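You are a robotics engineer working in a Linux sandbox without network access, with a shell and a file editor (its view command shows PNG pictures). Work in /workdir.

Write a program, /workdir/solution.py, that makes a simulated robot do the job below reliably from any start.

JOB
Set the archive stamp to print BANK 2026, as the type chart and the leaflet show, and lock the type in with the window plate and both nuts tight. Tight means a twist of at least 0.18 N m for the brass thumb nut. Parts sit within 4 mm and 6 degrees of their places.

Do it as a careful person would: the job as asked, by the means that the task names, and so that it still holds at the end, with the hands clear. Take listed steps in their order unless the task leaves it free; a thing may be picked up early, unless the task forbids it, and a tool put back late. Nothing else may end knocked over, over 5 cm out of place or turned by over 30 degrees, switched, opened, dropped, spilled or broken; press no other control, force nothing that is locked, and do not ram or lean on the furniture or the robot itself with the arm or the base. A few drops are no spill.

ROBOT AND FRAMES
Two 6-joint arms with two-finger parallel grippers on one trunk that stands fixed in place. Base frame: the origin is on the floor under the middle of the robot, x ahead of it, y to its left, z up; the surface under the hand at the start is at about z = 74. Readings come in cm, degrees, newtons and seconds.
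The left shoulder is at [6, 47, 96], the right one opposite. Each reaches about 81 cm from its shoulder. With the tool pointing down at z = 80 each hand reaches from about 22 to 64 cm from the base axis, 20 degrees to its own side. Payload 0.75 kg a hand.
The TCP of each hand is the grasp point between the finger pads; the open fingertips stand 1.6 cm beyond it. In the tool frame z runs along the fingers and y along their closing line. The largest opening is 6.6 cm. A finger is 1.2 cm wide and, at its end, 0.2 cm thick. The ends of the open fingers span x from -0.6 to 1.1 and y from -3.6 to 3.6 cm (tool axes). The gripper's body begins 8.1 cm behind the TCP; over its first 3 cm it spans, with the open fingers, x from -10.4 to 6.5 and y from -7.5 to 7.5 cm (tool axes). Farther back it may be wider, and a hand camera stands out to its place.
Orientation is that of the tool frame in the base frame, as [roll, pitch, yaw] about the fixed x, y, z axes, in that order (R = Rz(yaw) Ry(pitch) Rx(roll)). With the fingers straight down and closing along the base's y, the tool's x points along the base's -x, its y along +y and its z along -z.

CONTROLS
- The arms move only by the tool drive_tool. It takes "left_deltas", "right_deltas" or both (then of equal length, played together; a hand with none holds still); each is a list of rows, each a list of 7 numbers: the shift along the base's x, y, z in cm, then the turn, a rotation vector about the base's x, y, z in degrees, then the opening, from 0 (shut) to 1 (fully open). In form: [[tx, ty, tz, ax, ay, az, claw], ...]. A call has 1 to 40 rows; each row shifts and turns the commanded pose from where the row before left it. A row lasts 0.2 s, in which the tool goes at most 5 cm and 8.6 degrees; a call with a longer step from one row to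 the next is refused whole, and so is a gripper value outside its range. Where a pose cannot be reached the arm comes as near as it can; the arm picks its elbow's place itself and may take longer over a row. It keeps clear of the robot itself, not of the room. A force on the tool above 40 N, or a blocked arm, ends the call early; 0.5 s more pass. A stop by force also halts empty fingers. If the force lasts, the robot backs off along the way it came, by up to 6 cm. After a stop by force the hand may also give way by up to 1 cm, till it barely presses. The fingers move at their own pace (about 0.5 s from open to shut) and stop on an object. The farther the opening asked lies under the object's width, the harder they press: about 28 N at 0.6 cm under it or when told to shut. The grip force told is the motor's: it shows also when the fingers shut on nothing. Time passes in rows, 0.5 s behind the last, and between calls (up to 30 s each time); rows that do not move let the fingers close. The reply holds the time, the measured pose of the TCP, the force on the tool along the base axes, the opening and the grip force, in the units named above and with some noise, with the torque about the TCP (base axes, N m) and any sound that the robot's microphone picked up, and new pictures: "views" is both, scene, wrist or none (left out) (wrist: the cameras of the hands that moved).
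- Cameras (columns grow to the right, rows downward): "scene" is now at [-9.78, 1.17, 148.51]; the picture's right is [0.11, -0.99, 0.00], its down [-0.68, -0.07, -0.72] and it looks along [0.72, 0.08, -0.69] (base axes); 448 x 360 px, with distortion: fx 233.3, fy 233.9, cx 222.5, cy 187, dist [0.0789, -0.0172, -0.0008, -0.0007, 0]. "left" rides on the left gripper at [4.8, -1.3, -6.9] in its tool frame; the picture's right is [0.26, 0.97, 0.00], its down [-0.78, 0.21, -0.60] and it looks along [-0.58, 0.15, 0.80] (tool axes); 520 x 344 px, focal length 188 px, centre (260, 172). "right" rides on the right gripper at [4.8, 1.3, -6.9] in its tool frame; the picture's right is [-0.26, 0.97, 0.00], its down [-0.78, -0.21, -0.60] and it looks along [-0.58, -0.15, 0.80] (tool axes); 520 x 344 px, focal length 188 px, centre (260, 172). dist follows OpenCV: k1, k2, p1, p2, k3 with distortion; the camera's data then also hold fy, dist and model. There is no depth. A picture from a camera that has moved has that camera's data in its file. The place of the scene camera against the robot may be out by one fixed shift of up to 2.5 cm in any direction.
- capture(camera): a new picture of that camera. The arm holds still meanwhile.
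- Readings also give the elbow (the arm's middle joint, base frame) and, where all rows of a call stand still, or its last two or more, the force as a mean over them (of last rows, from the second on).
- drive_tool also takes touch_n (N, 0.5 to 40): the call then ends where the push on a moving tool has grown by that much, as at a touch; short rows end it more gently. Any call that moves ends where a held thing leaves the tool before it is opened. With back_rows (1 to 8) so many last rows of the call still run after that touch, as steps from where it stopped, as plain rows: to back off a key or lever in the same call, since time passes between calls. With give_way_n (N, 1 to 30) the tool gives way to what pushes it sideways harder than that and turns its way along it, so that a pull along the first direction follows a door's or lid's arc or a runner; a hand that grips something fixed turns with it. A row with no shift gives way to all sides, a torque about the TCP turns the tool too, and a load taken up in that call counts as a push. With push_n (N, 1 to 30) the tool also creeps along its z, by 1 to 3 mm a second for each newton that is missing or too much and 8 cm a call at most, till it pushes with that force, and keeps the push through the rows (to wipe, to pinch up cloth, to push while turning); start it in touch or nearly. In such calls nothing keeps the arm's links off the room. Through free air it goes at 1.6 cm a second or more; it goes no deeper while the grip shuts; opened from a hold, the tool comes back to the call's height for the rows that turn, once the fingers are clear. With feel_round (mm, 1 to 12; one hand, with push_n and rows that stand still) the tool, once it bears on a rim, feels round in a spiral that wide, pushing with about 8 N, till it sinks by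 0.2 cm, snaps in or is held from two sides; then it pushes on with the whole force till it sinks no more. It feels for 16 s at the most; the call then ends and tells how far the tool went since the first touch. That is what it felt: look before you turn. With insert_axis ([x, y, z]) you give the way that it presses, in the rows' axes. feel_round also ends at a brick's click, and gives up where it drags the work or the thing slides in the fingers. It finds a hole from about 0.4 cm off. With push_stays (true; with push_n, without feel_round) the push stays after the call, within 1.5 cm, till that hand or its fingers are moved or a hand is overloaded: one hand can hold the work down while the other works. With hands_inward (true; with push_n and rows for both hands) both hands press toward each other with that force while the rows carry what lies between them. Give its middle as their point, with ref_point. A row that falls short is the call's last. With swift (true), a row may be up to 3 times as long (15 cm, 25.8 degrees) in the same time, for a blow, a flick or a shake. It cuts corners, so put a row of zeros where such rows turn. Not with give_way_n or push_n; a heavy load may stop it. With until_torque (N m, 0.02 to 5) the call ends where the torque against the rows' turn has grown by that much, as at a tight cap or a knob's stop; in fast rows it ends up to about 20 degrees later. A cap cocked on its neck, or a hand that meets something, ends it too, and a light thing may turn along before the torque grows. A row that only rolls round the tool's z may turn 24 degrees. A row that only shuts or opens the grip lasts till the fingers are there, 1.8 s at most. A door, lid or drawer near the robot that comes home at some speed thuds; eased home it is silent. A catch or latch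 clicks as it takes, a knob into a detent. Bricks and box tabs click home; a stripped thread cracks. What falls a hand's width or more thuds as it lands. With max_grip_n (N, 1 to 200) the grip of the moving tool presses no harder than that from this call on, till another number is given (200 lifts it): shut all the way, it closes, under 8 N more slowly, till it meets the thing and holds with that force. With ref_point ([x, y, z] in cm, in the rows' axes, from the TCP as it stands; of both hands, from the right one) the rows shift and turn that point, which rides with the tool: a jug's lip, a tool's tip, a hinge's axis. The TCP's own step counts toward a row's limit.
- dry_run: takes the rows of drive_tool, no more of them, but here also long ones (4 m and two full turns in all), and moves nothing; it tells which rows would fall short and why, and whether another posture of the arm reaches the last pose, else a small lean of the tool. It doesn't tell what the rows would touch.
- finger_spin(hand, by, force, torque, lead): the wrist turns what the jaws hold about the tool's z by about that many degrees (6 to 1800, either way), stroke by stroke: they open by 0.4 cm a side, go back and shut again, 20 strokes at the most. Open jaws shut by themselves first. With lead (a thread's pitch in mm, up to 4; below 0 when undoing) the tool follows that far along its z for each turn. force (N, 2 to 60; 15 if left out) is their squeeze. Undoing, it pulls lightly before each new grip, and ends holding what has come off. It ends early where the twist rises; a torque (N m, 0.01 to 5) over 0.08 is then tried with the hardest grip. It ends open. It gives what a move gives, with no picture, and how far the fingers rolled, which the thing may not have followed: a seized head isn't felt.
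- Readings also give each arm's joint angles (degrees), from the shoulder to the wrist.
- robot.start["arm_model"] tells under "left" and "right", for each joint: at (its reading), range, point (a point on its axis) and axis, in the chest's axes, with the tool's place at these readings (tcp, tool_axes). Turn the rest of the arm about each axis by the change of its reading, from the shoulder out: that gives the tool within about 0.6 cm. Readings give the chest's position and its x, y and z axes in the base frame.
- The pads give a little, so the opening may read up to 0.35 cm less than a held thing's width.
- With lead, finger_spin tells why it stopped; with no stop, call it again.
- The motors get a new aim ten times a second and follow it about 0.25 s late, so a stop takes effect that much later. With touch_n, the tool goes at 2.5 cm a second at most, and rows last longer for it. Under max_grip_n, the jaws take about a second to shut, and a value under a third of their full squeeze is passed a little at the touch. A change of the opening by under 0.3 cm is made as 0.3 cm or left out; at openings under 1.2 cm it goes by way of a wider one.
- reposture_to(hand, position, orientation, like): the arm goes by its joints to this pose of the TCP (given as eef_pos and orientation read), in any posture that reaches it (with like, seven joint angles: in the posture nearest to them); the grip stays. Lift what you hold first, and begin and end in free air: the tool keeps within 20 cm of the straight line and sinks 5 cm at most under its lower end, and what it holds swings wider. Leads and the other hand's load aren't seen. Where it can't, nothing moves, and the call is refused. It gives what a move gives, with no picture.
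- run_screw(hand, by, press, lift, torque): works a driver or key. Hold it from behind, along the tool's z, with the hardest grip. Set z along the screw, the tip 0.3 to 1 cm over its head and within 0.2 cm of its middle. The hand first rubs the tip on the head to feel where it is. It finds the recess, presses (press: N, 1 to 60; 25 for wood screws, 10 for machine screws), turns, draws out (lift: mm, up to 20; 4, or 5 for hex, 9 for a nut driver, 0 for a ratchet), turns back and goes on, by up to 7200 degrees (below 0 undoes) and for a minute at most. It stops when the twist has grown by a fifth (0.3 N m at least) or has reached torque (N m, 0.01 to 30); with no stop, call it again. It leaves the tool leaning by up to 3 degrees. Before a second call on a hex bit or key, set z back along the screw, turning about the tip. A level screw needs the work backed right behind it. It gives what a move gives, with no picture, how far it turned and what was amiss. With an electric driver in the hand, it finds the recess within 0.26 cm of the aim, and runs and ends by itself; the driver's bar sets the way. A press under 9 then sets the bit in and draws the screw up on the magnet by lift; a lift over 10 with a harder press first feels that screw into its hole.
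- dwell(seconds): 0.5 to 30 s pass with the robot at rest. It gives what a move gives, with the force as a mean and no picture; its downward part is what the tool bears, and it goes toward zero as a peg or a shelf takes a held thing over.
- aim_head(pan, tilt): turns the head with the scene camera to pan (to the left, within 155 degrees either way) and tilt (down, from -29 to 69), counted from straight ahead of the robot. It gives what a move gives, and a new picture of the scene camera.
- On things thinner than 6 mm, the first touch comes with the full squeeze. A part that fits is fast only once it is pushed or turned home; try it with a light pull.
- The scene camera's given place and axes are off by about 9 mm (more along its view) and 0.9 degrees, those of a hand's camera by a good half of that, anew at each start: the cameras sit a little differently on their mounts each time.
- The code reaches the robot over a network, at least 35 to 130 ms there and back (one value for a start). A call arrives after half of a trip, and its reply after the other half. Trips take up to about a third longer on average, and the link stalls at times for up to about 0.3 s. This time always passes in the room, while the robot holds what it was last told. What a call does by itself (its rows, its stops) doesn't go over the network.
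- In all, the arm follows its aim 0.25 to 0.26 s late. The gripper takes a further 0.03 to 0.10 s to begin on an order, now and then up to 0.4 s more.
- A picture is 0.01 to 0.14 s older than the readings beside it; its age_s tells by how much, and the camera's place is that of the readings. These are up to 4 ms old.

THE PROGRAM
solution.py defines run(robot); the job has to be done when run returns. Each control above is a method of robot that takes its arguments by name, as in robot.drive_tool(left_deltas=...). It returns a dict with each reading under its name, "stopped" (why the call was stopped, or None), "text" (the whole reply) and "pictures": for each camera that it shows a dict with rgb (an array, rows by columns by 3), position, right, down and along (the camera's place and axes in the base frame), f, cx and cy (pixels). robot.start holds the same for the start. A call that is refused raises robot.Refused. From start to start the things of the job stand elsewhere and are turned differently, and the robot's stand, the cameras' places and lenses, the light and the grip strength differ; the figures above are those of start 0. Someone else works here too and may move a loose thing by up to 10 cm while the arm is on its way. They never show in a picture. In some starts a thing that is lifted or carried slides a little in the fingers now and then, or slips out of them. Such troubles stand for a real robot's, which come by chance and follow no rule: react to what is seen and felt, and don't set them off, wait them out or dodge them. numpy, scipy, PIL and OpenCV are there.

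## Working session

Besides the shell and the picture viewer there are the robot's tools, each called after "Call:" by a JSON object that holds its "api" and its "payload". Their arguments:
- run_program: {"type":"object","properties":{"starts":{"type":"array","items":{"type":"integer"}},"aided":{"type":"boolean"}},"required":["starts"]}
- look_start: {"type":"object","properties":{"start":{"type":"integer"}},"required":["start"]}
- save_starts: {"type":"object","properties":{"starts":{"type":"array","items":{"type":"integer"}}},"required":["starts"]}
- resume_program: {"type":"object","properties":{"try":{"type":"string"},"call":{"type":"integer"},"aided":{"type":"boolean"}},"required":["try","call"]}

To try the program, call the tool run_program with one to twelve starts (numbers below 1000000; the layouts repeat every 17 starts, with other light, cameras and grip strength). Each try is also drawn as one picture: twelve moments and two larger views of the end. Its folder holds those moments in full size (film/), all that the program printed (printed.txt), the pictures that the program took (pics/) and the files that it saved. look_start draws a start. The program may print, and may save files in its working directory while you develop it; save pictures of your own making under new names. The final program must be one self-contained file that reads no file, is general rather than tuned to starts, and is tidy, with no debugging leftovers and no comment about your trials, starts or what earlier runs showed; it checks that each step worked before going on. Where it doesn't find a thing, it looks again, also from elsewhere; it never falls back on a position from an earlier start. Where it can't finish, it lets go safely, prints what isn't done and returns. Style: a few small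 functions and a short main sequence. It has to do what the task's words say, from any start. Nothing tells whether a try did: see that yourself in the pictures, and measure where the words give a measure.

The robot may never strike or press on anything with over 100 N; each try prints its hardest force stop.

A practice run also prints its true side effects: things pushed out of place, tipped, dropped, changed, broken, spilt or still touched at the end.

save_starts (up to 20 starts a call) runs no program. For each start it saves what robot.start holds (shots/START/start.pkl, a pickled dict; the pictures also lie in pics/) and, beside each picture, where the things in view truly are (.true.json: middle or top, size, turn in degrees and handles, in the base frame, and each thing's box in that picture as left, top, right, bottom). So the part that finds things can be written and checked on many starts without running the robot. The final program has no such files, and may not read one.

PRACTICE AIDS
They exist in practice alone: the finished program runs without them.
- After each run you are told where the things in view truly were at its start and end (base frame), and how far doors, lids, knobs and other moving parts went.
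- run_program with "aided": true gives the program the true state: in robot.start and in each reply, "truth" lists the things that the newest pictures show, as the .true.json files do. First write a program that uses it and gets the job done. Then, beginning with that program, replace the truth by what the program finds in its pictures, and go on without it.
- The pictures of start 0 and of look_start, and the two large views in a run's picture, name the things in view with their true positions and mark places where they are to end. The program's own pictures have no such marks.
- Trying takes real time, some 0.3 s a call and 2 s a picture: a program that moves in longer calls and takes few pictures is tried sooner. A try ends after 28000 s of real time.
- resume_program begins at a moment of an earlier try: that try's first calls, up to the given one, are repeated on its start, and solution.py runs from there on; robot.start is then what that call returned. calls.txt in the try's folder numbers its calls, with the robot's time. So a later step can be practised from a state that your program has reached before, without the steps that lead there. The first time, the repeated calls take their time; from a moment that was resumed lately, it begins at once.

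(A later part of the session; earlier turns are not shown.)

```bash
cd /workdir && cat src/c_vision.py src/c_where.py
```

```text
# ---------------------------------------------------------------- seeing: draw a model, compare it with the picture

CHANNELS = np.float32([[.2, .2, .2], [1, 0, -1], [.5, -1, .5]]).T  # brightness and two colour differences


def blur(image, sigma):
    return cv2.GaussianBlur(image, (0, 0), sigma)


def grow(image, size):
    return cv2.dilate(image.astype(np.float32), np.ones((size, size)))


def in_front(corners, near=1.5):
    """The part of a polygon that lies before the lens."""
    kept = []
    for a, b in zip(np.roll(corners, 1, 0), corners):
        if (a[2] < near) != (b[2] < near):
            kept.append(a + (b - a) * (near - a[2]) / (b[2] - a[2]))
        if b[2] >= near:
            kept.append(b)
    return np.reshape(kept, (-1, 3))


def inside(corners, width, height):
    """Mask of the pixels whose middles lie in a polygon."""
    following, rows = np.roll(corners, 1, 0), np.arange(height)[:, None]
    row, edge = np.nonzero((corners[:, 1] <= rows) != (following[:, 1] <= rows))
    a, b = corners[edge], following[edge]
    column = a[:, 0] + (row - a[:, 1]) * (b[:, 0] - a[:, 0]) / (b[:, 1] - a[:, 1])
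    cuts = np.sort(row * width + np.clip(np.ceil(column), 0, width).astype(int))
    return np.repeat(np.arange(len(cuts) + 1) % 2 == 1, np.diff(np.r_[0, cuts, width * height])).reshape(height, width)


class View:
    """A picture, the mask of its usable pixels, and the pose and lens (f, cx, cy) of its camera."""

    def __init__(self, rgb, valid, pose, lens):
        self.rgb, self.valid, self.pose, self.lens = rgb, valid, pose, np.array(lens)
        self.size = np.array(valid.shape[::-1])

    def pixel(self, points):
        local = apply(inv(self.pose), points)
        return local[..., :2] / np.maximum(local[..., 2:], .5) * self.lens[0] + self.lens[1:]

    def ray(self, u, v):
        f, cx, cy = self.lens
        return np.stack([(u - cx) / f, (v - cy) / f, np.ones_like(u)], -1)

    def rays(self):
        return self.ray(*np.indices(self.valid.shape)[::-1])

    def sample(self, points):
        """The colours at a grid of points, and which of them are usable."""
        pixels = np.float32(self.pixel(points))
        rgb, valid = (cv2.remap(np.float32(a), pixels, None, cv2.INTER_LINEAR) for a in (self.rgb, self.valid))
        return rgb, valid > .99

    def shows(self, points):
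        """The share of the points that fall on usable pixels."""
        return self.sample(points[None])[1].mean()

    def crop(self, points, step):
        """The surroundings of the points, shrunk by the factor step."""
        pixels = self.pixel(points)
        low = np.clip(pixels.min(0) - 7 * step, 0, self.size - 4 * step).astype(int)
        size = np.maximum((np.minimum(pixels.max(0) + 7 * step, self.size) - low) // step, 4).astype(int)
        part = np.s_[low[1]:low[1] + size[1] * step, low[0]:low[0] + size[0] * step]
        rgb, valid = (cv2.resize(np.float32(a[part]), size, interpolation=cv2.INTER_AREA) for a in (self.rgb, self.valid))
        return View(rgb, valid > .99, self.pose, (self.lens + np.r_[0, .5 - low]) / step - (0, .5, .5))

    def overhead(self, middle, half, scale):
        """The square round a point, as if the camera looked straight down; scale is in pixels per cm."""
        pose, side = frame(self.pose[:3, 3], turn((180, 0, 0))), 2 * int(half * scale) + 1
        x, y, depth = apply(inv(pose), middle) * scale
        top = View(None, np.zeros((side, side)), pose, (depth, side // 2 - x, side // 2 - y))
        top.rgb, top.valid = self.sample(apply(pose, top.rays() * depth / scale))
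        return top

    def draw(self, bodies, zoom):
        """For each pixel of the zoomed picture, the number of the face there (0: none) and its inverse depth."""
        size, (f, cx, cy) = self.size * zoom, (self.lens + (0, .5, .5)) * zoom - (0, .5, .5)
        faces, nearness = np.zeros(size[::-1], np.int32), np.zeros(size[::-1], np.float32)
        across, down = np.float32((np.arange(size[0]) - cx) / f), np.float32((np.arange(size[1]) - cy) / f)
        number = 1
        for model, pose in bodies:
            local = inv(self.pose) @ pose
            points, normals = apply(local, model.points), model.normals @ local[:3, :3].T
            offsets = (normals * points[model.starts[:-1]]).sum(1)
            for i in np.flatnonzero(offsets < -.02):
                corners = points[model.starts[i]:model.starts[i + 1]]
                corners = corners if corners[:, 2].min() > 1.5 else in_front(corners)
                if len(corners) < 3:
                    continue
                pixels = corners[:, :2] / corners[:, 2:] * f + (cx, cy)
                (u0, v0), (u1, v1) = np.clip([pixels.min(0), pixels.max(0) + 2], 0, size).astype(int)
                if u0 < u1 and v0 < v1:
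                    a, b, c = np.float32(normals[i] / offsets[i])
                    near = np.minimum(a * across[u0:u1] + (b * down[v0:v1, None] + c), np.float32(1 / corners[:, 2].min()))
                    hit = inside(pixels - (u0, v0), u1 - u0, v1 - v0) & (near > nearness[v0:v1, u0:u1])
                    np.copyto(nearness[v0:v1, u0:u1], near, where=hit)
                    faces[v0:v1, u0:u1][hit] = number + i
            number += len(offsets)
        return faces, nearness

    def paint(self, faces, colours):
        return blur(cv2.resize(colours[faces], self.size, interpolation=cv2.INTER_AREA), .7)

    def detail(self, rgb):
        """Edges and fine marks, without the slow changes of light and shadow."""
        weight = np.float32(self.valid)
        fine, coarse = (blur(rgb * weight[..., None], s) / (blur(weight, s)[..., None] + 1e-3) for s in (.7, 2.5))
        return (fine - coarse) @ CHANNELS * weight[..., None]


def palette(bodies):
    return np.concatenate([np.float32([TABLE])] + [model.colours for model, _ in bodies])


def compare(view, bodies, colours, recolour):
    """How well the first body matches the view, and the normal equations for a step of its pose."""
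    model, pose = bodies[0]
    faces, nearness = view.draw(bodies, 3)
    middles, nearness = faces[1::3, 1::3], nearness[1::3, 1::3]
    if recolour:
        miss, numbers = (view.rgb - view.paint(faces, colours))[view.valid], middles[view.valid]
        sums = np.stack([np.bincount(numbers, channel, len(colours)) for channel in miss.T], 1)
        colours += (sums + 3 * (palette(bodies) - colours)) / (np.bincount(numbers, minlength=len(colours)) + 3)[:, None]
    drawn, seen = view.detail(view.paint(faces, colours)), view.detail(view.rgb)
    own = (middles > 0) & (middles <= len(model.colours))
    near, blocked = grow(nearness * own, 5), grow(nearness * ~own, 7)
    across, down = (cv2.Scharr(drawn, -1, *order, scale=1 / 32) for order in ((1, 0), (0, 1)))
    used = (blocked < near * 1.02) & (grow(~view.valid, 3) == 0) & ((across ** 2 + down ** 2 + drawn ** 2).sum(2) > 1)
    allowed = 20 + (.5 if recolour else 3) * blur((drawn ** 2).sum(2), 1.5)
    weight = 1 / (1 + blur(((seen - drawn) ** 2).sum(2), 1) / allowed)[used] / 400
    across, down, near, seen, drawn = across[used], down[used], near[used], seen[used], drawn[used]
    rays, local = view.ray(*np.nonzero(used)[::-1]), inv(view.pose) @ pose
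    shifts = np.stack([-across, -down, across * rays[:, :1] + down * rays[:, 1:2]], 2) @ local[:3, :3]
    shifts *= view.lens[0] * near[:, None, None]
    turns = np.radians(np.cross(apply(inv(local), rays / near[:, None])[:, None], shifts))
    slopes = np.concatenate([shifts, turns], 2).reshape(-1, 6)
    weighted = slopes.T * np.repeat(weight, 3)
    score = (seen * drawn).sum() / np.sqrt(((seen ** 2).sum() + 500) * ((drawn ** 2).sum() + 500))
    return score, weighted @ slopes, weighted @ (seen - drawn).ravel()


def fit(view, model, guess, slack, others=(), steps=(2, 1), start=None, recolour=True):
    """The score and pose of the best match near the guess; slack is how far that may be off, in the model's axes."""
    pose, prior = guess if start is None else start, np.diag(np.power(slack, -2.))
    for step in steps:
        part, colours = view.crop(apply(pose, model.points), step), palette([(model, pose), *others])
        for count in range(8):
            score, curvature, slope = compare(part, [(model, pose), *others], colours, recolour and step <= 2)
            change = np.linalg.solve(curvature + prior, slope + prior @ gap(np.eye(4), inv(pose) @ guess))
            pose = pose @ moved(np.eye(4), change)
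            if count and change @ curvature @ change < .3:
                break
    return score, pose


def likeness(view, bodies):
    """How well the first body, in its own colours, matches the view."""
    model, pose = bodies[0]
    return compare(view.crop(apply(pose, model.points), 1), bodies, palette(bodies), False)[0]


def best(matches):
    return max(matches, key=lambda match: match[0])


def search(view, parts, guesses, reach, scale):
    """Slide each guess over the table to its best match. Returns the scores and poses, the best first."""
    points = np.concatenate([apply(guesses[0] @ offset, model.points) for model, offset in parts])
    middle = (points.min(0) + points.max(0)) / 2
    half = norm(points - middle, axis=1).max() + 4 / scale
    stamp, area = view.overhead(middle, half, scale), view.overhead(middle, half + reach, scale)
    stamp.valid[:], seen, found = True, area.detail(area.rgb), []
    for guess in guesses:
        bodies = [(model, guess @ offset) for model, offset in parts]
        faces = stamp.draw(bodies, 2)[0]
        drawn = stamp.detail(stamp.paint(faces, palette(bodies)))
        energy = cv2.matchTemplate((seen ** 2).sum(2), grow(faces[::2, ::2] > 0, 5), cv2.TM_CCORR)
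        scores = cv2.matchTemplate(seen, drawn, cv2.TM_CCORR) / np.sqrt((energy + .1 * (drawn ** 2).sum()) * (drawn ** 2).sum())
        _, score, _, place = cv2.minMaxLoc(scores)
        x, y = (np.array(place) - len(scores) // 2) / scale
        found.append((score, at(x, -y) @ guess))
    return sorted(found, key=lambda match: -match[0])


def hand_view(picture, pose):
    """The view of a hand's camera, with the colours scaled so that the table has its usual one."""
    rgb = np.float32(picture['rgb'])
    table = np.median(rgb[(rgb[..., 2] > 1.1 * rgb[..., 0]) & (rgb[..., 2] > 50)], 0)
    lens = picture['f'], picture['cx'] - .5, picture['cy'] - .5
    return View(rgb * np.float32(TABLE / table), np.ones(rgb.shape[:2], bool), pose, lens)


def told_camera(picture):
    axes = Rotation.from_matrix(np.c_[picture['right'], picture['down'], picture['along']])
    return frame(picture['position'], axes.as_matrix())


def true_mount(picture, told_mount, width):
    """Where a camera sits on its tool, judged by where it shows the fingertips."""
    view = hand_view(picture, told_mount)
    light = view.rgb.max(2, keepdims=True)
    dark = np.percentile(light, 25)
    view.rgb = np.float32(BLACK + np.clip((light - dark - 8) / (100 - dark), 0, 1) * np.subtract(TABLE, BLACK))
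    pixels, fingers = np.indices(view.valid.shape)[::-1].transpose(1, 2, 0), at(.06, .07, .21)
    for steps, radius in (((8, 4), 90), ((4, 2), 65), ((2, 1), 55)):
        tips = view.pixel(apply(fingers, [(0, -width / 2, 1.6), (0, width / 2, 1.6)]))
        view.valid = norm(pixels[:, :, None] - tips, axis=3).min(2) < radius
        _, fingers = fit(view, Model(finger_faces(width)), fingers, (.6, .6, .6, .1, .1, .1), steps=steps, recolour=False)
    return inv(fingers) @ view.pose


# ---------------------------------------------------------------- finding the things on the table

MIDDLE = np.array([45, 10, TABLE_Z + 1.5])  # of the part of the table that the hands can reach
LOOSE = (1.5, 1.5, .4, 2, 2, 15)  # how far a thing's guessed pose may be off


class Thing:
    def __init__(self, name, pose, score=0.):
        self.name, self.pose, self.score, self.model = name, pose, score, MODELS[name]

    @property
    def body(self):
        return self.model, self.pose

    @property
    def points(self):
        return apply(self.pose, self.model.points)

    def span(self, grip):
        """How wide the thing is between the fingers of a tool at that pose in its frame."""
        if self.name in WIDTH:
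            return 2.2 if abs(grip[0, 1]) > .7 else WIDTH[self.name]
        return 2.6 if self.name == 'nut' else 4.6

    def distance(self, places):
        """From places on the table to the thing's outline."""
        local = apply(inv(self.pose), places)[..., :2]
        return norm(np.maximum(abs(local) - abs(self.model.points[:, :2]).max(0), 0), axis=-1)

    def blocks(self, points, margin=.3):
        """Whether a point lies within the outline of what stands higher than it."""
        local, own = apply(inv(self.pose), points)[:, None], self.model.points
        beyond = (own[:, 2:] > local[..., 2:] - margin) & (abs(own[:, :2]) > abs(local[..., :2]) - margin)
        return beyond.any(1).all(1).any()


def mosaic(views):
    """One view of the table from far above; each place comes from the camera that stood most nearly over it."""
    total, weights = 0, 1e-6
    for view in views:
        top = view.overhead(MIDDLE, 55, 4)
        weight = (top.valid * blur(np.float32(top.valid), 2) ** 8 / norm(top.rays(), axis=2) ** 10)[..., None]
        total, weights = total + top.rgb * weight, weights + weight
    return View(np.float32(total / weights), weights[..., 0] > 1e-4, at(*MIDDLE + (0, 0, 1000), roll=180), (4000, 220, 220))


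def spots(top):
    """Small patches in the mosaic that are less blue than the table round them: their places, and the likely kind."""
    red, green, blue = np.where(top.valid[..., None], top.rgb, np.float32(TABLE)).transpose(2, 0, 1)
    warmth = (red - blue) / (red + blue + 20)
    ground = cv2.morphologyEx(warmth, cv2.MORPH_OPEN, np.ones((23, 23)))
    peaks, places = blur(warmth - ground, 2.5), apply(top.pose, top.rays() * 1000)
    for v, u in zip(*np.nonzero((peaks == grow(peaks, 13)) & (peaks > .03) & (ground < -.07) & (places[..., 0] < 76))):
        r, g, b = cv2.getRectSubPix(top.rgb, (7, 7), (int(u), int(v))).mean((0, 1))
        yield places[v, u], 'spacer' if peaks[v, u] < .17 else 'nut' if g - b > .4 * (r - b) else 'type'


def read_face(view, pose):
    """The glyph that best matches the face of a type, and how well."""
    x, y = np.mgrid[-1.1:1.11:.1, -.9:.91:.1]
    face = view.sample(apply(pose, np.dstack([x, y, np.full_like(x, 2.6)])))[0][..., 1]
    signs = {name: blur(np.float32(glyph_picture(name)), 8)[10:191:10, 30:171:10] for name in STROKES}
    return max((cv2.matchTemplate(face, sign, cv2.TM_CCOEFF_NORMED).max(), name) for name, sign in signs.items())


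def recognise(view, kind, place, others=()):
    """The type, spacer or nut that best explains the view near a place."""
    yaws = {'type': range(0, 360, 15), 'spacer': range(-90, 90, 15), 'nut': [0]}[kind]
    found = []
    for _, pose in search(view, [(MODELS[kind], at())], [at(*place[:2], TABLE_Z, yaw) for yaw in yaws], 1.5, 7)[:3]:
        _, pose = fit(view, MODELS[kind], pose, LOOSE, others, steps=(1,))
        legible, name = read_face(view, pose) if kind == 'type' else (1, kind)
        score, pose = fit(view, MODELS[name], pose, LOOSE, others, steps=(1,), recolour=False)
        found.append(Thing(name, pose, score * legible * view.shows(apply(pose, MODELS[name].points)) ** .5))
    return max(found, key=lambda thing: thing.score)


def rest_under(plate):
    return MODELS['rest'], raised(plate, -REST_HEIGHT)


def find_plate(view, guess):
    """The pose of the plate on its rest. Its long rails match anywhere along their length, so try them all along."""
    def match(pose, steps):
        return fit(view, MODELS['plate'], pose, (1, 1, .3, 1, 1, 6), [rest_under(pose)], steps)

    _, rails = match(guess, (8, 4, 2))
    return best(match(rails @ at(y=y), (4, 2)) for y in range(-8, 9))[1]


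def find_things(views):
    top, things = mosaic(views), []
    for name, parts in (('block', [(MODELS['block'], at())]), ('plate', [(MODELS['plate'], at(z=REST_HEIGHT)), (MODELS['rest'], at())])):
        score, pose = search(top, parts, [at(*MIDDLE[:2], TABLE_Z, yaw) for yaw in range(-90, 90, 3)], 35, 3)[0]
        things.append(Thing(name, pose @ parts[0][1], score))
        top.valid &= things[-1].distance(apply(top.pose, top.rays() * 1000)) > (0 if name == 'block' else 1.5)
    for place, kind in spots(top):
        hull = apply(at(*place[:2], TABLE_Z), np.r_[ring(2, 0), ring(1.5, 2.6)])
        nearest = sorted(views, key=lambda view: norm(view.pose[:3, 3] - place) / (view.shows(hull) ** 3 + .01))
        things.append(max((recognise(view, kind, place) for view in nearest[:2]), key=lambda thing: thing.score))
    return things
```

```bash
cd /workdir && cat src/d_arm.py src/e_bench.py
```

```text
# ---------------------------------------------------------------- the arms

TRAVEL_Z = TABLE_Z + 11  # at this height of the TCP, hand and load pass over everything


class Arm:
    """One arm with its camera. Its joints are soft and stick, so each is led by its sag and by its friction."""

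    def __init__(self, robot, side):
        self.robot, self.side = robot, side
        model, picture = robot.start['arm_model'][side], robot.start['pictures'][side]
        shoulder, elbow, wrist = np.array(model['point'])[[1, 3, 5]]
        self.shoulder = shoulder + robot.start['chest position']
        self.links = norm([elbow - shoulder, wrist - elbow, model['tcp'] - wrist], axis=1)
        self.sag, self.friction = np.array([0, -1.2, -.5, 0, 0, 0]), np.array([.1, 1.1, .45, .15, .18, .5])
        self.error = np.zeros(6)  # from the pose that is read to the pose that the camera shows
        self.load, self.hold = None, None  # the thing in the fingers, and its pose in the tool frame
        self.note(robot.start)
        self.command, self.opening = self.reading, min(self.width, 6.6)
        self.told_mount = inv(self.reading) @ told_camera(picture)
        self.mount = true_mount(picture, self.told_mount, self.width)
        self.aim(self.reading)

    def note(self, reply):
        self.reply, self.width = reply, reply[self.side + '_width']
        self.reading = at(*reply[self.side + '_eef_pos'], *reply[self.side + '_orientation'][::-1])

    @property
    def pose(self):
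        return moved(self.reading, self.error)

    @property
    def twist(self):
        return self.joints(self.reading)[5]

    @property
    def holds(self):
        """Whether the fingers are as far apart as the load is wide."""
        return bool(self.load) and -.5 < self.width - self.load.span(inv(self.hold)) < .25

    def offset(self, pose):
        """From the origin of that pose to that of the load."""
        return gap(pose, self.pose @ self.hold)[:3]

    def look(self):
        picture = self.robot.capture(camera=self.side)['pictures'][self.side]
        self.reading = told_camera(picture) @ inv(self.told_mount)
        view = hand_view(picture, self.pose @ self.mount)
        fingers = np.zeros(view.valid.shape, np.uint8)
        for hull in finger_hulls(self.width):
            cv2.fillConvexPoly(fingers, cv2.convexHull(np.int32(view.pixel(apply(self.pose, hull)).round())), 1)
        view.valid = grow(fingers, 5) == 0
        return view

    def align(self, view, seen, true):
        """Correct the poses of the hand and its view, so that what was seen at one pose lies at the other."""
        self.error = gap(self.reading, true @ inv(seen) @ self.pose)
        view.pose = self.pose @ self.mount

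    def stretch(self, pose):
        return norm(apply(pose, (0, 0, -self.links[2])) - self.shoulder)

    def joints(self, pose):
        upper, fore, hand = self.links
        x, y, z = apply(pose, (0, 0, -hand)) - self.shoulder
        span = np.clip(self.stretch(pose), 5, upper + fore - .1)
        yaw, slope = np.degrees([np.arctan2(y, x), np.arctan2(-z, np.hypot(x, y))])
        rise, fall = (np.degrees(np.arccos((a * a + span * span - b * b) / (2 * a * span)))
                      for a, b in ((upper, fore), (fore, upper)))
        wrist = inv(at(yaw=yaw, pitch=slope + fall)) @ pose @ at(pitch=-90)
        return np.r_[yaw, slope - rise, rise + fall, Rotation.from_matrix(wrist[:3, :3]).as_euler('XYX', degrees=True)]

    def tool(self, q):
        upper, fore, hand = self.links
        return (at(*self.shoulder, q[0], q[1]) @ at(upper, pitch=q[2]) @ at(fore, roll=q[3])
                @ at(pitch=q[4], roll=q[5]) @ at(hand, pitch=90))

    def reaches(self, pose, limit=59.3):
        pose = moved(pose, -self.error)
        if not 18 < self.stretch(pose) < limit:
            return False
        swivel, bend, roll = self.joints(pose)[3:]
        return abs(swivel) < 110 and 22 < bend < 108 and abs(roll) < 160

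    def aim(self, command):
        """Give the commanded pose outright, so that later steps count from a known one."""
        angles = Rotation.from_matrix(command[:3, :3]).as_euler('xyz', degrees=True)
        try:
            self.note(self.robot.reposture_to(hand=self.side, position=list(command[:3, 3]), orientation=list(angles),
                                              like=self.reply[self.side + '_joint angles']))
            self.command = command
        except self.robot.Refused:
            pass  # the earlier command stands

    def send(self, commands, **options):
        rows = []
        for command in commands:
            step = gap(self.command, command)
            count = int(max(norm(step[:3]) / 4.8, norm(step[3:]) / 8.4)) + 1
            rows += [[*step / count, self.opening / 6.6]] * count
            self.command = command
        for first in range(0, len(rows), 40):
            self.note(self.robot.drive_tool(**{self.side + '_deltas': rows[first:first + 40]}, **options))
            if self.reply['stopped']:
                reason, self.command = self.reply['stopped'], self.reading
                self.aim(self.reading)
                raise Trouble(reason)

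    def glide(self, *goals, pace=3.):
        """Go through the goals on straight lines. Returns the last joint angles and the side each was led from."""
        q = self.joints(self.reading)
        side = np.clip((self.joints(self.command) - q - self.sag) / self.friction, -1, 1)
        commands = []
        for goal in goals:
            first, goal = q, moved(goal, -self.error)
            start, last = self.tool(first), self.joints(goal)
            count = 3 + int(max(norm(goal[:3, 3] - start[:3, 3]) / pace, abs(last - first)[3:].max() / 7) * 1.3)
            for share in (1 - np.cos(np.linspace(0, np.pi, count + 1)[1:])) / 2:
                way = self.tool(first + share * (last - first))
                way[:3, 3] = start[:3, 3] + share * (goal[:3, 3] - start[:3, 3])
                before, q = q, self.joints(way)
                side = np.clip(side + (q - before) / .08, -1, 1)
                commands.append(self.tool(q + self.sag + side * self.friction))
        self.send(commands)
        return q, side

    def move(self, *goals, within=.3, tries=4):
        """Go through free air, and correct till the hand is that near to the last goal."""
        learnt, nearest = (self.sag, self.friction), np.inf
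        for count in range(tries):
            before = self.joints(self.reading)
            q, side = self.glide(*goals)
            short = np.clip(q - self.joints(self.reading), -1, 1)
            far = abs(q - before).max() > 8
            self.sag = np.clip(self.sag + short * (.8 if far else .45), -4, 4)
            self.friction = np.clip(self.friction + short * side * (.03 if far else .1), (.08, .8, .3, .1, .1, .1), 1.6)
            goals = goals[-1:]
            miss = norm(gap(self.pose, goals[0]) * (1, 1, .5, .1, .1, .1))
            if miss < within:
                return
            nearest = min(nearest, norm(gap(self.pose, goals[0])[:3]))
            if count and miss > within + 1 or count > 2 and nearest > max(.5, 2 * within):
                self.sag, self.friction = learnt
                self.relax()
                raise Trouble(f'the {self.side} hand is held back')

    def press(self, depth):
        """Bear straight down on what the tool touches, as hard as if it were aimed that much deeper; below 0, pull."""
        q, reach = self.joints(self.command), norm((self.command[:3, 3] - self.shoulder)[:2])
        levers = np.array([0, reach, reach - self.links[0] * np.cos(np.radians(q[1])), 0, 0, 0])
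        self.send([self.tool(q + np.degrees(share * depth * levers / (levers @ levers))) for share in (.3, .6, 1, 1)])

    def sway(self, shifts):
        """Lead the TCP through level shifts from its aim by the wrist alone, which sticks least; a press stays on."""
        wrist = apply(self.command, (0, 0, -self.links[2]))
        swings = [np.degrees(np.cross(self.command[:3, 2], (x, y, 0)) / self.links[2]) for x, y in shifts]
        self.send([frame(wrist, turn(swing) @ self.command[:3, :3]) @ at(z=self.links[2]) for swing in swings])

    def nudge(self, shift):
        """Shift the TCP a little by the elbow and the wrist, which stick less than the shoulder."""
        q, steps = self.joints(self.command), np.eye(6)[2:5]
        slopes = [self.tool(q + step)[:3, 3] - self.command[:3, 3] for step in steps]
        self.send([self.tool(q + shift @ inv(slopes) @ steps)] * 2)

    def travel(self, goal, within=.6):
        """Go up, over and down."""
        corners = [raised(pose, TRAVEL_Z - pose[2, 3]) for pose in (self.pose, goal) if pose[2, 3] < TRAVEL_Z - .5]
        self.move(*corners, goal, within=within)

    def park(self):
        place = at(self.shoulder[0] + 26, self.shoulder[1], TRAVEL_Z + 6) @ DOWN
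        if norm(gap(self.pose, place)[:3]) > 5:
            self.travel(place, within=5)

    def roll(self, to, pace=23., **options):
        """Turn the last joint to that angle. Returns whether a torque stopped it before."""
        command, angle = self.command, to - self.joints(self.command)[5]
        count = int(abs(angle) / pace) + 1
        rows = [[0, 0, 0, *command[:3, 2] * angle / count, self.opening / 6.6]] * count
        self.note(self.robot.drive_tool(**{self.side + '_deltas': rows}, **options))
        reason = self.reply['stopped'] or ''
        self.command = self.reading if reason else command @ at(yaw=angle)
        if reason:
            self.aim(command @ at(yaw=self.twist - self.joints(command)[5]))
        return 'torque' in reason

    def relax(self):
        """Stop pressing on anything."""
        self.send([self.tool(self.joints(self.reading) + self.sag)] * 2)

    def grip(self, opening):
        self.opening = opening
        self.send([self.command] * 3)


# ---------------------------------------------------------------- keeping track of the things

SEEN = .45  # the least score of a match that counts


def upright(pose, z):
    return at(*pose[:2, 3], z, heading(pose))


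def viewpoint(arm, x, y, height):
    """The most nearly upright pose of the hand from which its camera sees that place on the table."""
    bearing = np.degrees(np.arctan2(y - arm.shoulder[1], x - arm.shoulder[0]))
    poses = [at(x, y, TABLE_Z, bearing, -tilt) @ at(yaw=-bearing) @ at(2, 0, height) @ DOWN for tilt in range(0, 45, 3)]
    return next((pose for pose in poses if arm.reaches(pose, 58.5)), poses[-1])


class Bench:
    """Both arms, the block with the parts that are mounted on it, and the loose things."""

    def __init__(self, robot):
        self.left, self.right = Arm(robot, 'left'), Arm(robot, 'right')
        self.arms = self.left, self.right
        self.block, self.mounted, self.loose, self.surveys = None, [], [], 0
        self.released = None  # a part that was let go on the block and has not been checked yet

    def use(self, arm):
        (self.right if arm is self.left else self.left).park()
        return arm

    def mount(self, name, pose):
        """From now on, count a part at this pose in the block's frame as a piece of the block."""
        self.mounted.append(name)
        self.block.model = Model(self.block.model.faces + placed(MODELS[name].faces, pose))

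    def survey(self):
        """Look over the whole table, each time from other places."""
        aside, views = (0, 3, -3)[self.surveys % 3], []
        self.surveys += 1
        for arm, lanes in ((self.right, (-3, -22)), (self.left, (41, 18))):
            self.use(arm)
            for y, way in zip(lanes, (1, -1)):
                for x in (25, 34, 43, 52, 61)[::way]:
                    arm.travel(viewpoint(arm, x - abs(aside), y + aside, 14 + aside / 2), within=1.5)
                    views.append(arm.look())
        block, *things = find_things(views)
        self.loose = [thing for thing in things if thing.score > (.25 if thing.name == 'plate' else SEEN)]
        for thing in self.loose:
            thing.pose = upright(thing.pose, TABLE_Z + REST_HEIGHT * (thing.name == 'plate'))
        if self.block is None:
            self.measure_block(block)

    def measure_block(self, block):
        self.left.travel(viewpoint(self.left, *block.pose[:2, 3], 14))
        view = self.left.look()
        _, pose = search(view, [(block.model, at())], [block.pose @ at(yaw=yaw) for yaw in range(-8, 9, 2)], 3, 4)[0]
        score, pose = fit(view, block.model, pose, (1, 1, 1, 2, 2, 3), steps=(4, 2, 1))
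        if score < SEEN:
            raise Trouble('the stamp block was not found')
        self.block = Thing('block', upright(pose, TABLE_Z))
        self.left.align(view, pose, self.block.pose)

    def sight_block(self, arm, anew=False):
        """Take a picture, and correct the hand's pose by the block in it."""
        view = arm.look()
        others = [(arm.load.model, arm.pose @ arm.hold)] if arm.load else []
        model, guess = self.block.body
        slack = (.6, .6, .6, .3, .3, 1) if anew else (.4, .1, .2, .3, .3, .7)
        matches = [fit(view, model, guess, slack, others, steps) for steps in ((8, 4, 2, 1), (4, 2, 1))]
        if not anew:  # from close by, one rail is easily taken for another
            matches += [fit(view, model, guess, slack, others, start=guess @ at(x, 0, z)) for x in (-.3, 0, .3) for z in (-.3, .2)]
        score, pose = max(matches, key=lambda match: likeness(view, [(model, match[1]), *others]))
        if score < SEEN:
            raise Trouble('the stamp block is not in sight')
        arm.align(view, pose, self.block.pose)
        return view

    def sight_load(self, arm, view=None):
        """Measure how the thing sits in the fingers."""
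        view, thing = view or arm.look(), arm.load
        across = abs(arm.hold[1, :3])
        slack, least = np.r_[.3 - .25 * across, .3 + 3 * across], SEEN
        if thing.name == 'spacer':  # it is dim between the fingers and shows little more than its outline
            slack, least = (.01, .1, .01, .1, .1, .1), .1
        score, pose = fit(view, thing.model, arm.pose @ arm.hold, slack, [self.block.body], (4, 2, 1))
        if score < least or not arm.holds:
            raise Trouble(f'{thing.name} is not in the fingers as it should be')
        arm.hold = inv(arm.pose) @ pose

    def sight(self, arm, thing, anew=False):
        """Take a picture of a loose thing; correct its place, and the height and lean of the hand."""
        view, z, others = arm.look(), thing.pose[2, 3], []
        if thing.name == 'plate':
            thing.pose = upright(find_plate(view, thing.pose), z)
            others = [rest_under(thing.pose)]
        elif anew:
            match = recognise(view, 'type' if thing.name in STROKES else thing.name, thing.pose[:3, 3])
            if match.name != thing.name or match.score < SEEN:
                raise Trouble(f'{thing.name} is no longer where it was')
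            thing.pose = upright(match.pose, z)
        score, pose = fit(view, thing.model, thing.pose, (1, 1, .4, 1.5, 1.5, 6), others)
        if score < SEEN:
            raise Trouble(f'{thing.name} is no longer where it was')
        thing.pose = upright(pose, z)
        arm.align(view, pose, thing.pose)

    def find(self, name, arm):
        matches = [thing for thing in self.loose if thing.name == name]
        if not matches:
            raise Trouble(f'{name} was not found')
        return min(matches, key=lambda thing: -thing.score if name == 'spacer' else norm(thing.pose[:3, 3] - arm.shoulder))
```

```bash
cd /workdir && cat src/f_handle.py src/g_job.py
```

```text
# ---------------------------------------------------------------- taking things and putting them down

def grip_pose(name, yaw, tilt=0):
    """A pose of the tool, in the frame of the thing, that holds it. At yaw 0 the fingers close along its y."""
    pad_height = {'nut': .95, 'plate': .3, 'spacer': 1.6}.get(name, 1.9)
    off_centre = 2.5 * (name == 'plate')  # so that the camera sees an end of the window from above
    return at(z=pad_height, yaw=yaw) @ at(-off_centre, pitch=tilt) @ at(.1, 0, 1) @ DOWN


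def hand_outline(opening):
    """Points on the outside of the fingers, the gripper's body and the camera, in the tool frame."""
    edges = [((x0, s * (opening / 2 + .3), 1.6), (x1, s * (opening / 2 + 1.8), -3))
             for s in (-1, 1) for x0, x1 in ((-.3, -1.2), (.75, 2))]
    edges += [((x, -7.5, -8.1), (x, 7.5, -8.1)) for x in (-10.4, -5, 2, 6.5)] + [((7.5, -3.5, -6), (7.5, 3.5, -6))]
    return np.concatenate([np.linspace(a, b, 10) for a, b in edges])


def is_free(bench, thing, pose, opening):
    """Whether the hand at that pose keeps clear of the table and of all other things."""
    points = apply(pose, hand_outline(opening))
    others = [other for other in (bench.block, *bench.loose) if other is not thing]
    return points[:, 2].min() > TABLE_Z and not any(other.blocks(points) for other in others)


def can_take(bench, arm, thing, pose, grip, stretch=59.3):
    tool = pose @ grip
    return (arm.reaches(tool, stretch) and arm.reaches(tool @ at(z=-7), 60) and arm.reaches(raised(tool, 6), 60)
            and is_free(bench, thing, tool, thing.span(grip) + 1.4))


def grasp(arm, thing, tool):
    """Go down to that pose, shut the fingers, which square the thing up between them, and lift it."""
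    arm.move(tool @ at(z=-2), tool, within=.25)
    arm.grip(0)
    grip = inv(thing.pose) @ arm.pose
    skew = (np.degrees(np.arctan2(grip[1, 1], grip[0, 1])) + 45) % 90 - 45
    arm.load, arm.hold = thing, inv(grip) @ at(yaw=skew)
    arm.hold[1, 3] = 0
    if not arm.holds:
        raise Trouble(f'the fingers missed {thing.name}')
    arm.move(raised(arm.pose, 3.5), within=1)


def take(bench, arm, thing, grip):
    def tool():
        """A round thing keeps the heading that the grip was chosen for."""
        return at(*thing.pose[:3, 3], planned if thing.name == 'nut' else heading(thing.pose)) @ grip

    planned = heading(thing.pose)
    bench.use(arm).opening = min(thing.span(grip) + 1.6, 6.6)
    arm.travel(tool() @ at(z=-7.5))
    bench.sight(arm, thing, anew=True)
    arm.move(tool() @ at(z=-3.5))
    bench.sight(arm, thing)
    bench.loose.remove(thing)
    grasp(arm, thing, tool())


def press_down(arm, pose, depth=.5):
    """Lower the load to a pose and on, till something bears it. Returns how far above the pose it stays."""
    for count in (1, 2, 3):
        arm.glide(raised(pose, -depth * count) @ inv(arm.hold), pace=1)
        above = (arm.pose @ arm.hold)[2, 3] - pose[2, 3]
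        if above > .3 - depth * count:
            break
    return above


def let_go(arm, room=1.4):
    arm.relax()
    thing, thing.pose = arm.load, arm.pose @ arm.hold
    arm.load = None
    arm.grip(min(arm.width + room, 6.6))
    return thing


def put_down(bench, arm, pose):
    arm.travel(raised(pose, 1.5) @ inv(arm.hold), within=.4)
    bench.sight_load(arm)
    press_down(arm, pose)
    thing = let_go(arm, 1.8)
    thing.pose = upright(thing.pose, TABLE_Z)
    bench.loose.append(thing)
    arm.move(arm.pose @ at(z=-4), within=1)


def free_poses(bench, thing):
    """Places on the table with room round them, those in front of the block first."""
    places = np.array([(x, y, TABLE_Z) for x in range(27, 61, 2) for y in range(-31, 50, 2)], float)
    room = np.min([other.distance(places) for other in (bench.block, *bench.loose) if other is not thing], 0)
    places = places[room > 4]
    places = places[np.argsort(norm(places[:, :2] - (33, 1), axis=1))[:25]]
    return [at(*place, yaw) for place in places for yaw in sorted(range(-180, 180, 15), key=abs)]


def put_aside(bench, arm):
    for pose in free_poses(bench, arm.load):
        if can_take(bench, arm, arm.load, raised(pose, .8), inv(arm.hold)):
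            return put_down(bench, arm, pose)
    raise Trouble(f'there is no room for {arm.load.name}')


def relay(bench, thing, arm, wanted):
    """Set the thing down at a place from which that arm can take it with one of the wanted grips."""
    def awkwardness(helper, yaw, tilt):
        tool = thing.pose @ grip_pose(thing.name, yaw, tilt)
        skew, (swivel, _, roll) = abs((yaw + 45) % 90 - 45) * (thing.name != 'nut'), abs(helper.joints(tool)[3:])
        return abs(tilt) + skew + swivel / 10 + roll / 20 + 6 * max(helper.stretch(tool) - 57, 0)

    yaws = range(0, 360, 15) if thing.name == 'nut' else [yaw + skew for yaw in range(0, 360, 90) for skew in (-16, -8, 0, 8, 16)]
    ways = [(helper, yaw, tilt) for helper in (bench.right, bench.left) for yaw in yaws for tilt in range(-44, 45, 4)]
    targets = [pose for pose in free_poses(bench, thing) if any(arm.reaches(pose @ grip, 57) for grip in wanted)]
    for helper, yaw, tilt in sorted(ways, key=lambda way: awkwardness(*way)):
        if can_take(bench, helper, thing, thing.pose, grip_pose(thing.name, yaw, tilt)):
            squared = grip_pose(thing.name, yaw if thing.name == 'nut' else round(yaw / 90) * 90, tilt)
            for pose in targets:
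                if can_take(bench, helper, thing, pose, squared):
                    take(bench, helper, thing, grip_pose(thing.name, yaw, tilt))
                    return put_down(bench, helper, at(*pose[:3, 3], heading(pose @ squared @ helper.hold)))
    raise Trouble(f'{thing.name} is out of reach')


def fetch(bench, name, arm, yaws, tilt=0):
    """Get the thing into that hand, with the tool turned against it by one of the yaws and by the tilt."""
    wanted = [grip_pose(name, yaw, tilt) for yaw in yaws]
    if arm.load and (name == 'plate' or any(is_near(inv(arm.hold), grip, .7, .7, .6, 10) for grip in wanted)):
        return
    for holder in bench.arms:
        if holder.load:
            put_aside(bench, holder)
    thing = bench.find(name, arm)
    for _ in range(3):
        for grip in wanted:
            if can_take(bench, arm, thing, thing.pose, grip, 59.3 if name == 'plate' else 58.6):
                return take(bench, arm, thing, at(y=.3 * (name == 'spacer')) @ grip)
        relay(bench, thing, arm, wanted)
    raise Trouble(f'{name} could not be brought into reach')


# ---------------------------------------------------------------- the type and the plate

ROW = ('B', 'A', 'N', 'K', 'spacer', '2', '0', '2', '6')  # from the right end of the channel
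WIGGLE = np.array([size * np.array([np.cos(i * np.pi / 4), np.sin(i * np.pi / 4)])
                   for i, size in enumerate([*np.linspace(.1, .28, 13), .2, .1, 0], 1)])


def hover(bench, arm, pose, height, before=0):
    """Bring the load to just over its place on the block. Measure both there, and first from higher and further right."""
    high = raised(pose, height + (3.5 if before else 2.3))
    arm.travel(at(y=-before) @ high @ inv(arm.hold))
    bench.sight_load(arm, bench.sight_block(arm, anew=True))
    arm.move(*[goal @ inv(arm.hold) for goal in [high] * bool(before) + [raised(pose, height)]], within=.15)
    bench.sight_load(arm, bench.sight_block(arm))


def check_seated(bench, place):
    """Check that the part just let go lies at that place on the block; if not, take it up again."""
    arm, thing, seat = bench.left, bench.released, bench.block.pose @ place
    grip = grip_pose(thing.name, -90)
    arm.move(arm.pose @ at(z=min(arm.pose[2, 3] - (seat @ grip)[2, 3] - 4, 0)), within=1)
    if thing.name == 'plate':
        arm.travel(viewpoint(arm, seat[0, 3] - 5, seat[1, 3], 11))  # its height shows best from the front
        wrong, slack = [at(z=height) for height in (.45, .9, 1.35, 1.8)], (.1, .3, .4, 2, .3, 1)
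    else:
        wrong = [at(x, 0, .35, pitch=pitch) for x in (-.3, .3) for pitch in (-13, 13)]
        wrong, slack = wrong + [at(x, y, RIM - FLOOR) for x in (-.5, 0, .5) for y in (-.6, 0)], (.2, .3, .2, 2, 2, 2)
    view = bench.sight_block(arm, anew=thing.name == 'plate')
    matches = [fit(view, thing.model, guess, slack, [bench.block.body]) for guess in [seat, thing.pose] + [seat @ w for w in wrong]]
    score, thing.pose = best((score + .06 * is_near(seat, pose, .4, .5, .45, 8), pose) for score, pose in matches)
    print('SET', thing.name, '%.2f' % score, gap(seat, thing.pose))
    if score < SEEN:
        bench.released = None
        raise Trouble(f'{thing.name} is not to be seen on the block')
    if not is_near(seat, thing.pose, .4, .5, .45 + .1 * (thing.name == 'plate'), 8):
        tool, arm.opening = upright(thing.pose, thing.pose[2, 3]) @ grip, min(thing.span(grip) + 1.4, 6.6)
        arm.move(raised(tool, 4))
        bench.sight_block(arm, anew=True)
        grasp(arm, thing, tool)
        bench.released = None
        raise Trouble(f'{thing.name} did not lie in its place')
    bench.released = None
    bench.mount(thing.name, place)


def insert_type(bench, name, start):
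    """Dip the front edge of the foot into the channel, draw it against the wall, straighten up and slide it home."""
    arm, depth = bench.left, RIM - FLOOR
    aside = min(.7, HALF_LENGTH - start - WIDTH[name] - .35)

    def piece(x, y, z, tilt):
        return bench.block.pose @ at(x - HALF_WIDTH, start + WIDTH[name] / 2 + y, FLOOR + z, pitch=-tilt, roll=-2) @ at(1.5)

    def lead(x, y, z, tilt):
        """Returns the height that the front edge has got to."""
        arm.glide(piece(x, y, z, tilt) @ inv(arm.hold), pace=.5)
        print('  type', np.array([x, y, z, tilt]), np.array([x, y, z]) + arm.offset(piece(x, y, z, tilt)))
        return z + arm.offset(piece(x, y, z, tilt))[2]

    tilts = [tilt for tilt in range(0, -12, -2) if arm.reaches(piece(0, 0, 0, 0) @ grip_pose(name, -90, tilt), 56.5)]
    fetch(bench, name, arm, [-90], max(tilts, default=-12))
    hover(bench, arm, piece(.4, max(aside, .5), depth, 10), .6, before=3)
    lead(.4, aside, depth + .4, 10)
    touch = lead(.4, aside, -.25, 10)
    lead(-.8, aside, touch - .2, 10)
    lead(-.6, aside, -.25, 0)
    lead(0, -.5, -.1, 0)
    above = press_down(arm, piece(0, -.3, 0, 0))
    print('  above %.2f' % above)
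    if above > .5:
        raise Trouble(f'{name} does not go into the channel')


def set_type(bench, name):
    start = sum(WIDTH[other] for other in bench.mounted) - HALF_LENGTH
    if not bench.released:
        insert_type(bench, name, start)
        bench.released = let_go(bench.left)
    check_seated(bench, at(0, start + WIDTH[name] / 2, FLOOR))


def lower_plate(bench):
    """Hook a corner of the window over the end of the row, draw it against the row, level the plate and press it down."""
    arm, top = bench.left, FLOOR + 2.55 - PLATE_SEAT

    def plate(x, y, z, pitch=0, roll=0):
        return bench.block.pose @ at(x - 1.1, y + HALF_LENGTH, PLATE_SEAT + z, 0, pitch, roll) @ at(1.1, -HALF_LENGTH)

    def lead(*way):
        """Returns where the plate has got to, in the same terms."""
        arm.glide(plate(*way) @ inv(arm.hold), pace=.5)
        print('  plate', np.array(way), gap(plate(0, 0, 0), arm.pose @ arm.hold))
        return way[:3] + arm.offset(plate(*way))

    fetch(bench, 'plate', arm, [-90])
    hover(bench, arm, plate(.35, .3, top, 9, -1.5), .7)
    for pull in (.5, .75, 1):
        touch = lead(.35, .3, top - .4, 9, -1.5)[2]
        hook = lead(.3, -.55, touch - .2, 9, -1.5)[1]
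        for way in ((.3, hook + .1, touch - .2, 9), (-pull, hook + .1, touch - .2, 9), (-.7 * pull, hook + .2, touch - .45)):
            lead(*way)
        if lead(-.1, hook + .3, touch - .75)[2] < touch - .15:
            break
        lead(0, .3, top + .9)
        lead(.35, .3, top + .7, 9, -1.5)
    else:
        raise Trouble('the plate does not go over the type')
    heights = [top]
    for aside in (.55, .55, .3, .8, .55, .05, .8, .3):
        x, y, z = arm.offset(plate(0, 0, 0))
        if z > .95:
            lead(-.1, hook + aside, touch - .4)
            lead(-.05, hook + aside, touch - .75)
        else:
            lead(x, y, max(z - .3, 0))
        arm.press(.8)
        arm.sway(WIGGLE * 1.5)
        heights.append(arm.offset(plate(0, 0, 0))[2])
        print('  wiggled', arm.offset(plate(0, 0, 0)))
        if max(heights[-2:]) < .22:
            return
    raise Trouble('the plate does not go down over the studs')


def set_plate(bench):
    if not bench.released:
        lower_plate(bench)
        bench.released = let_go(bench.left)
    check_seated(bench, at(z=PLATE_SEAT))
```

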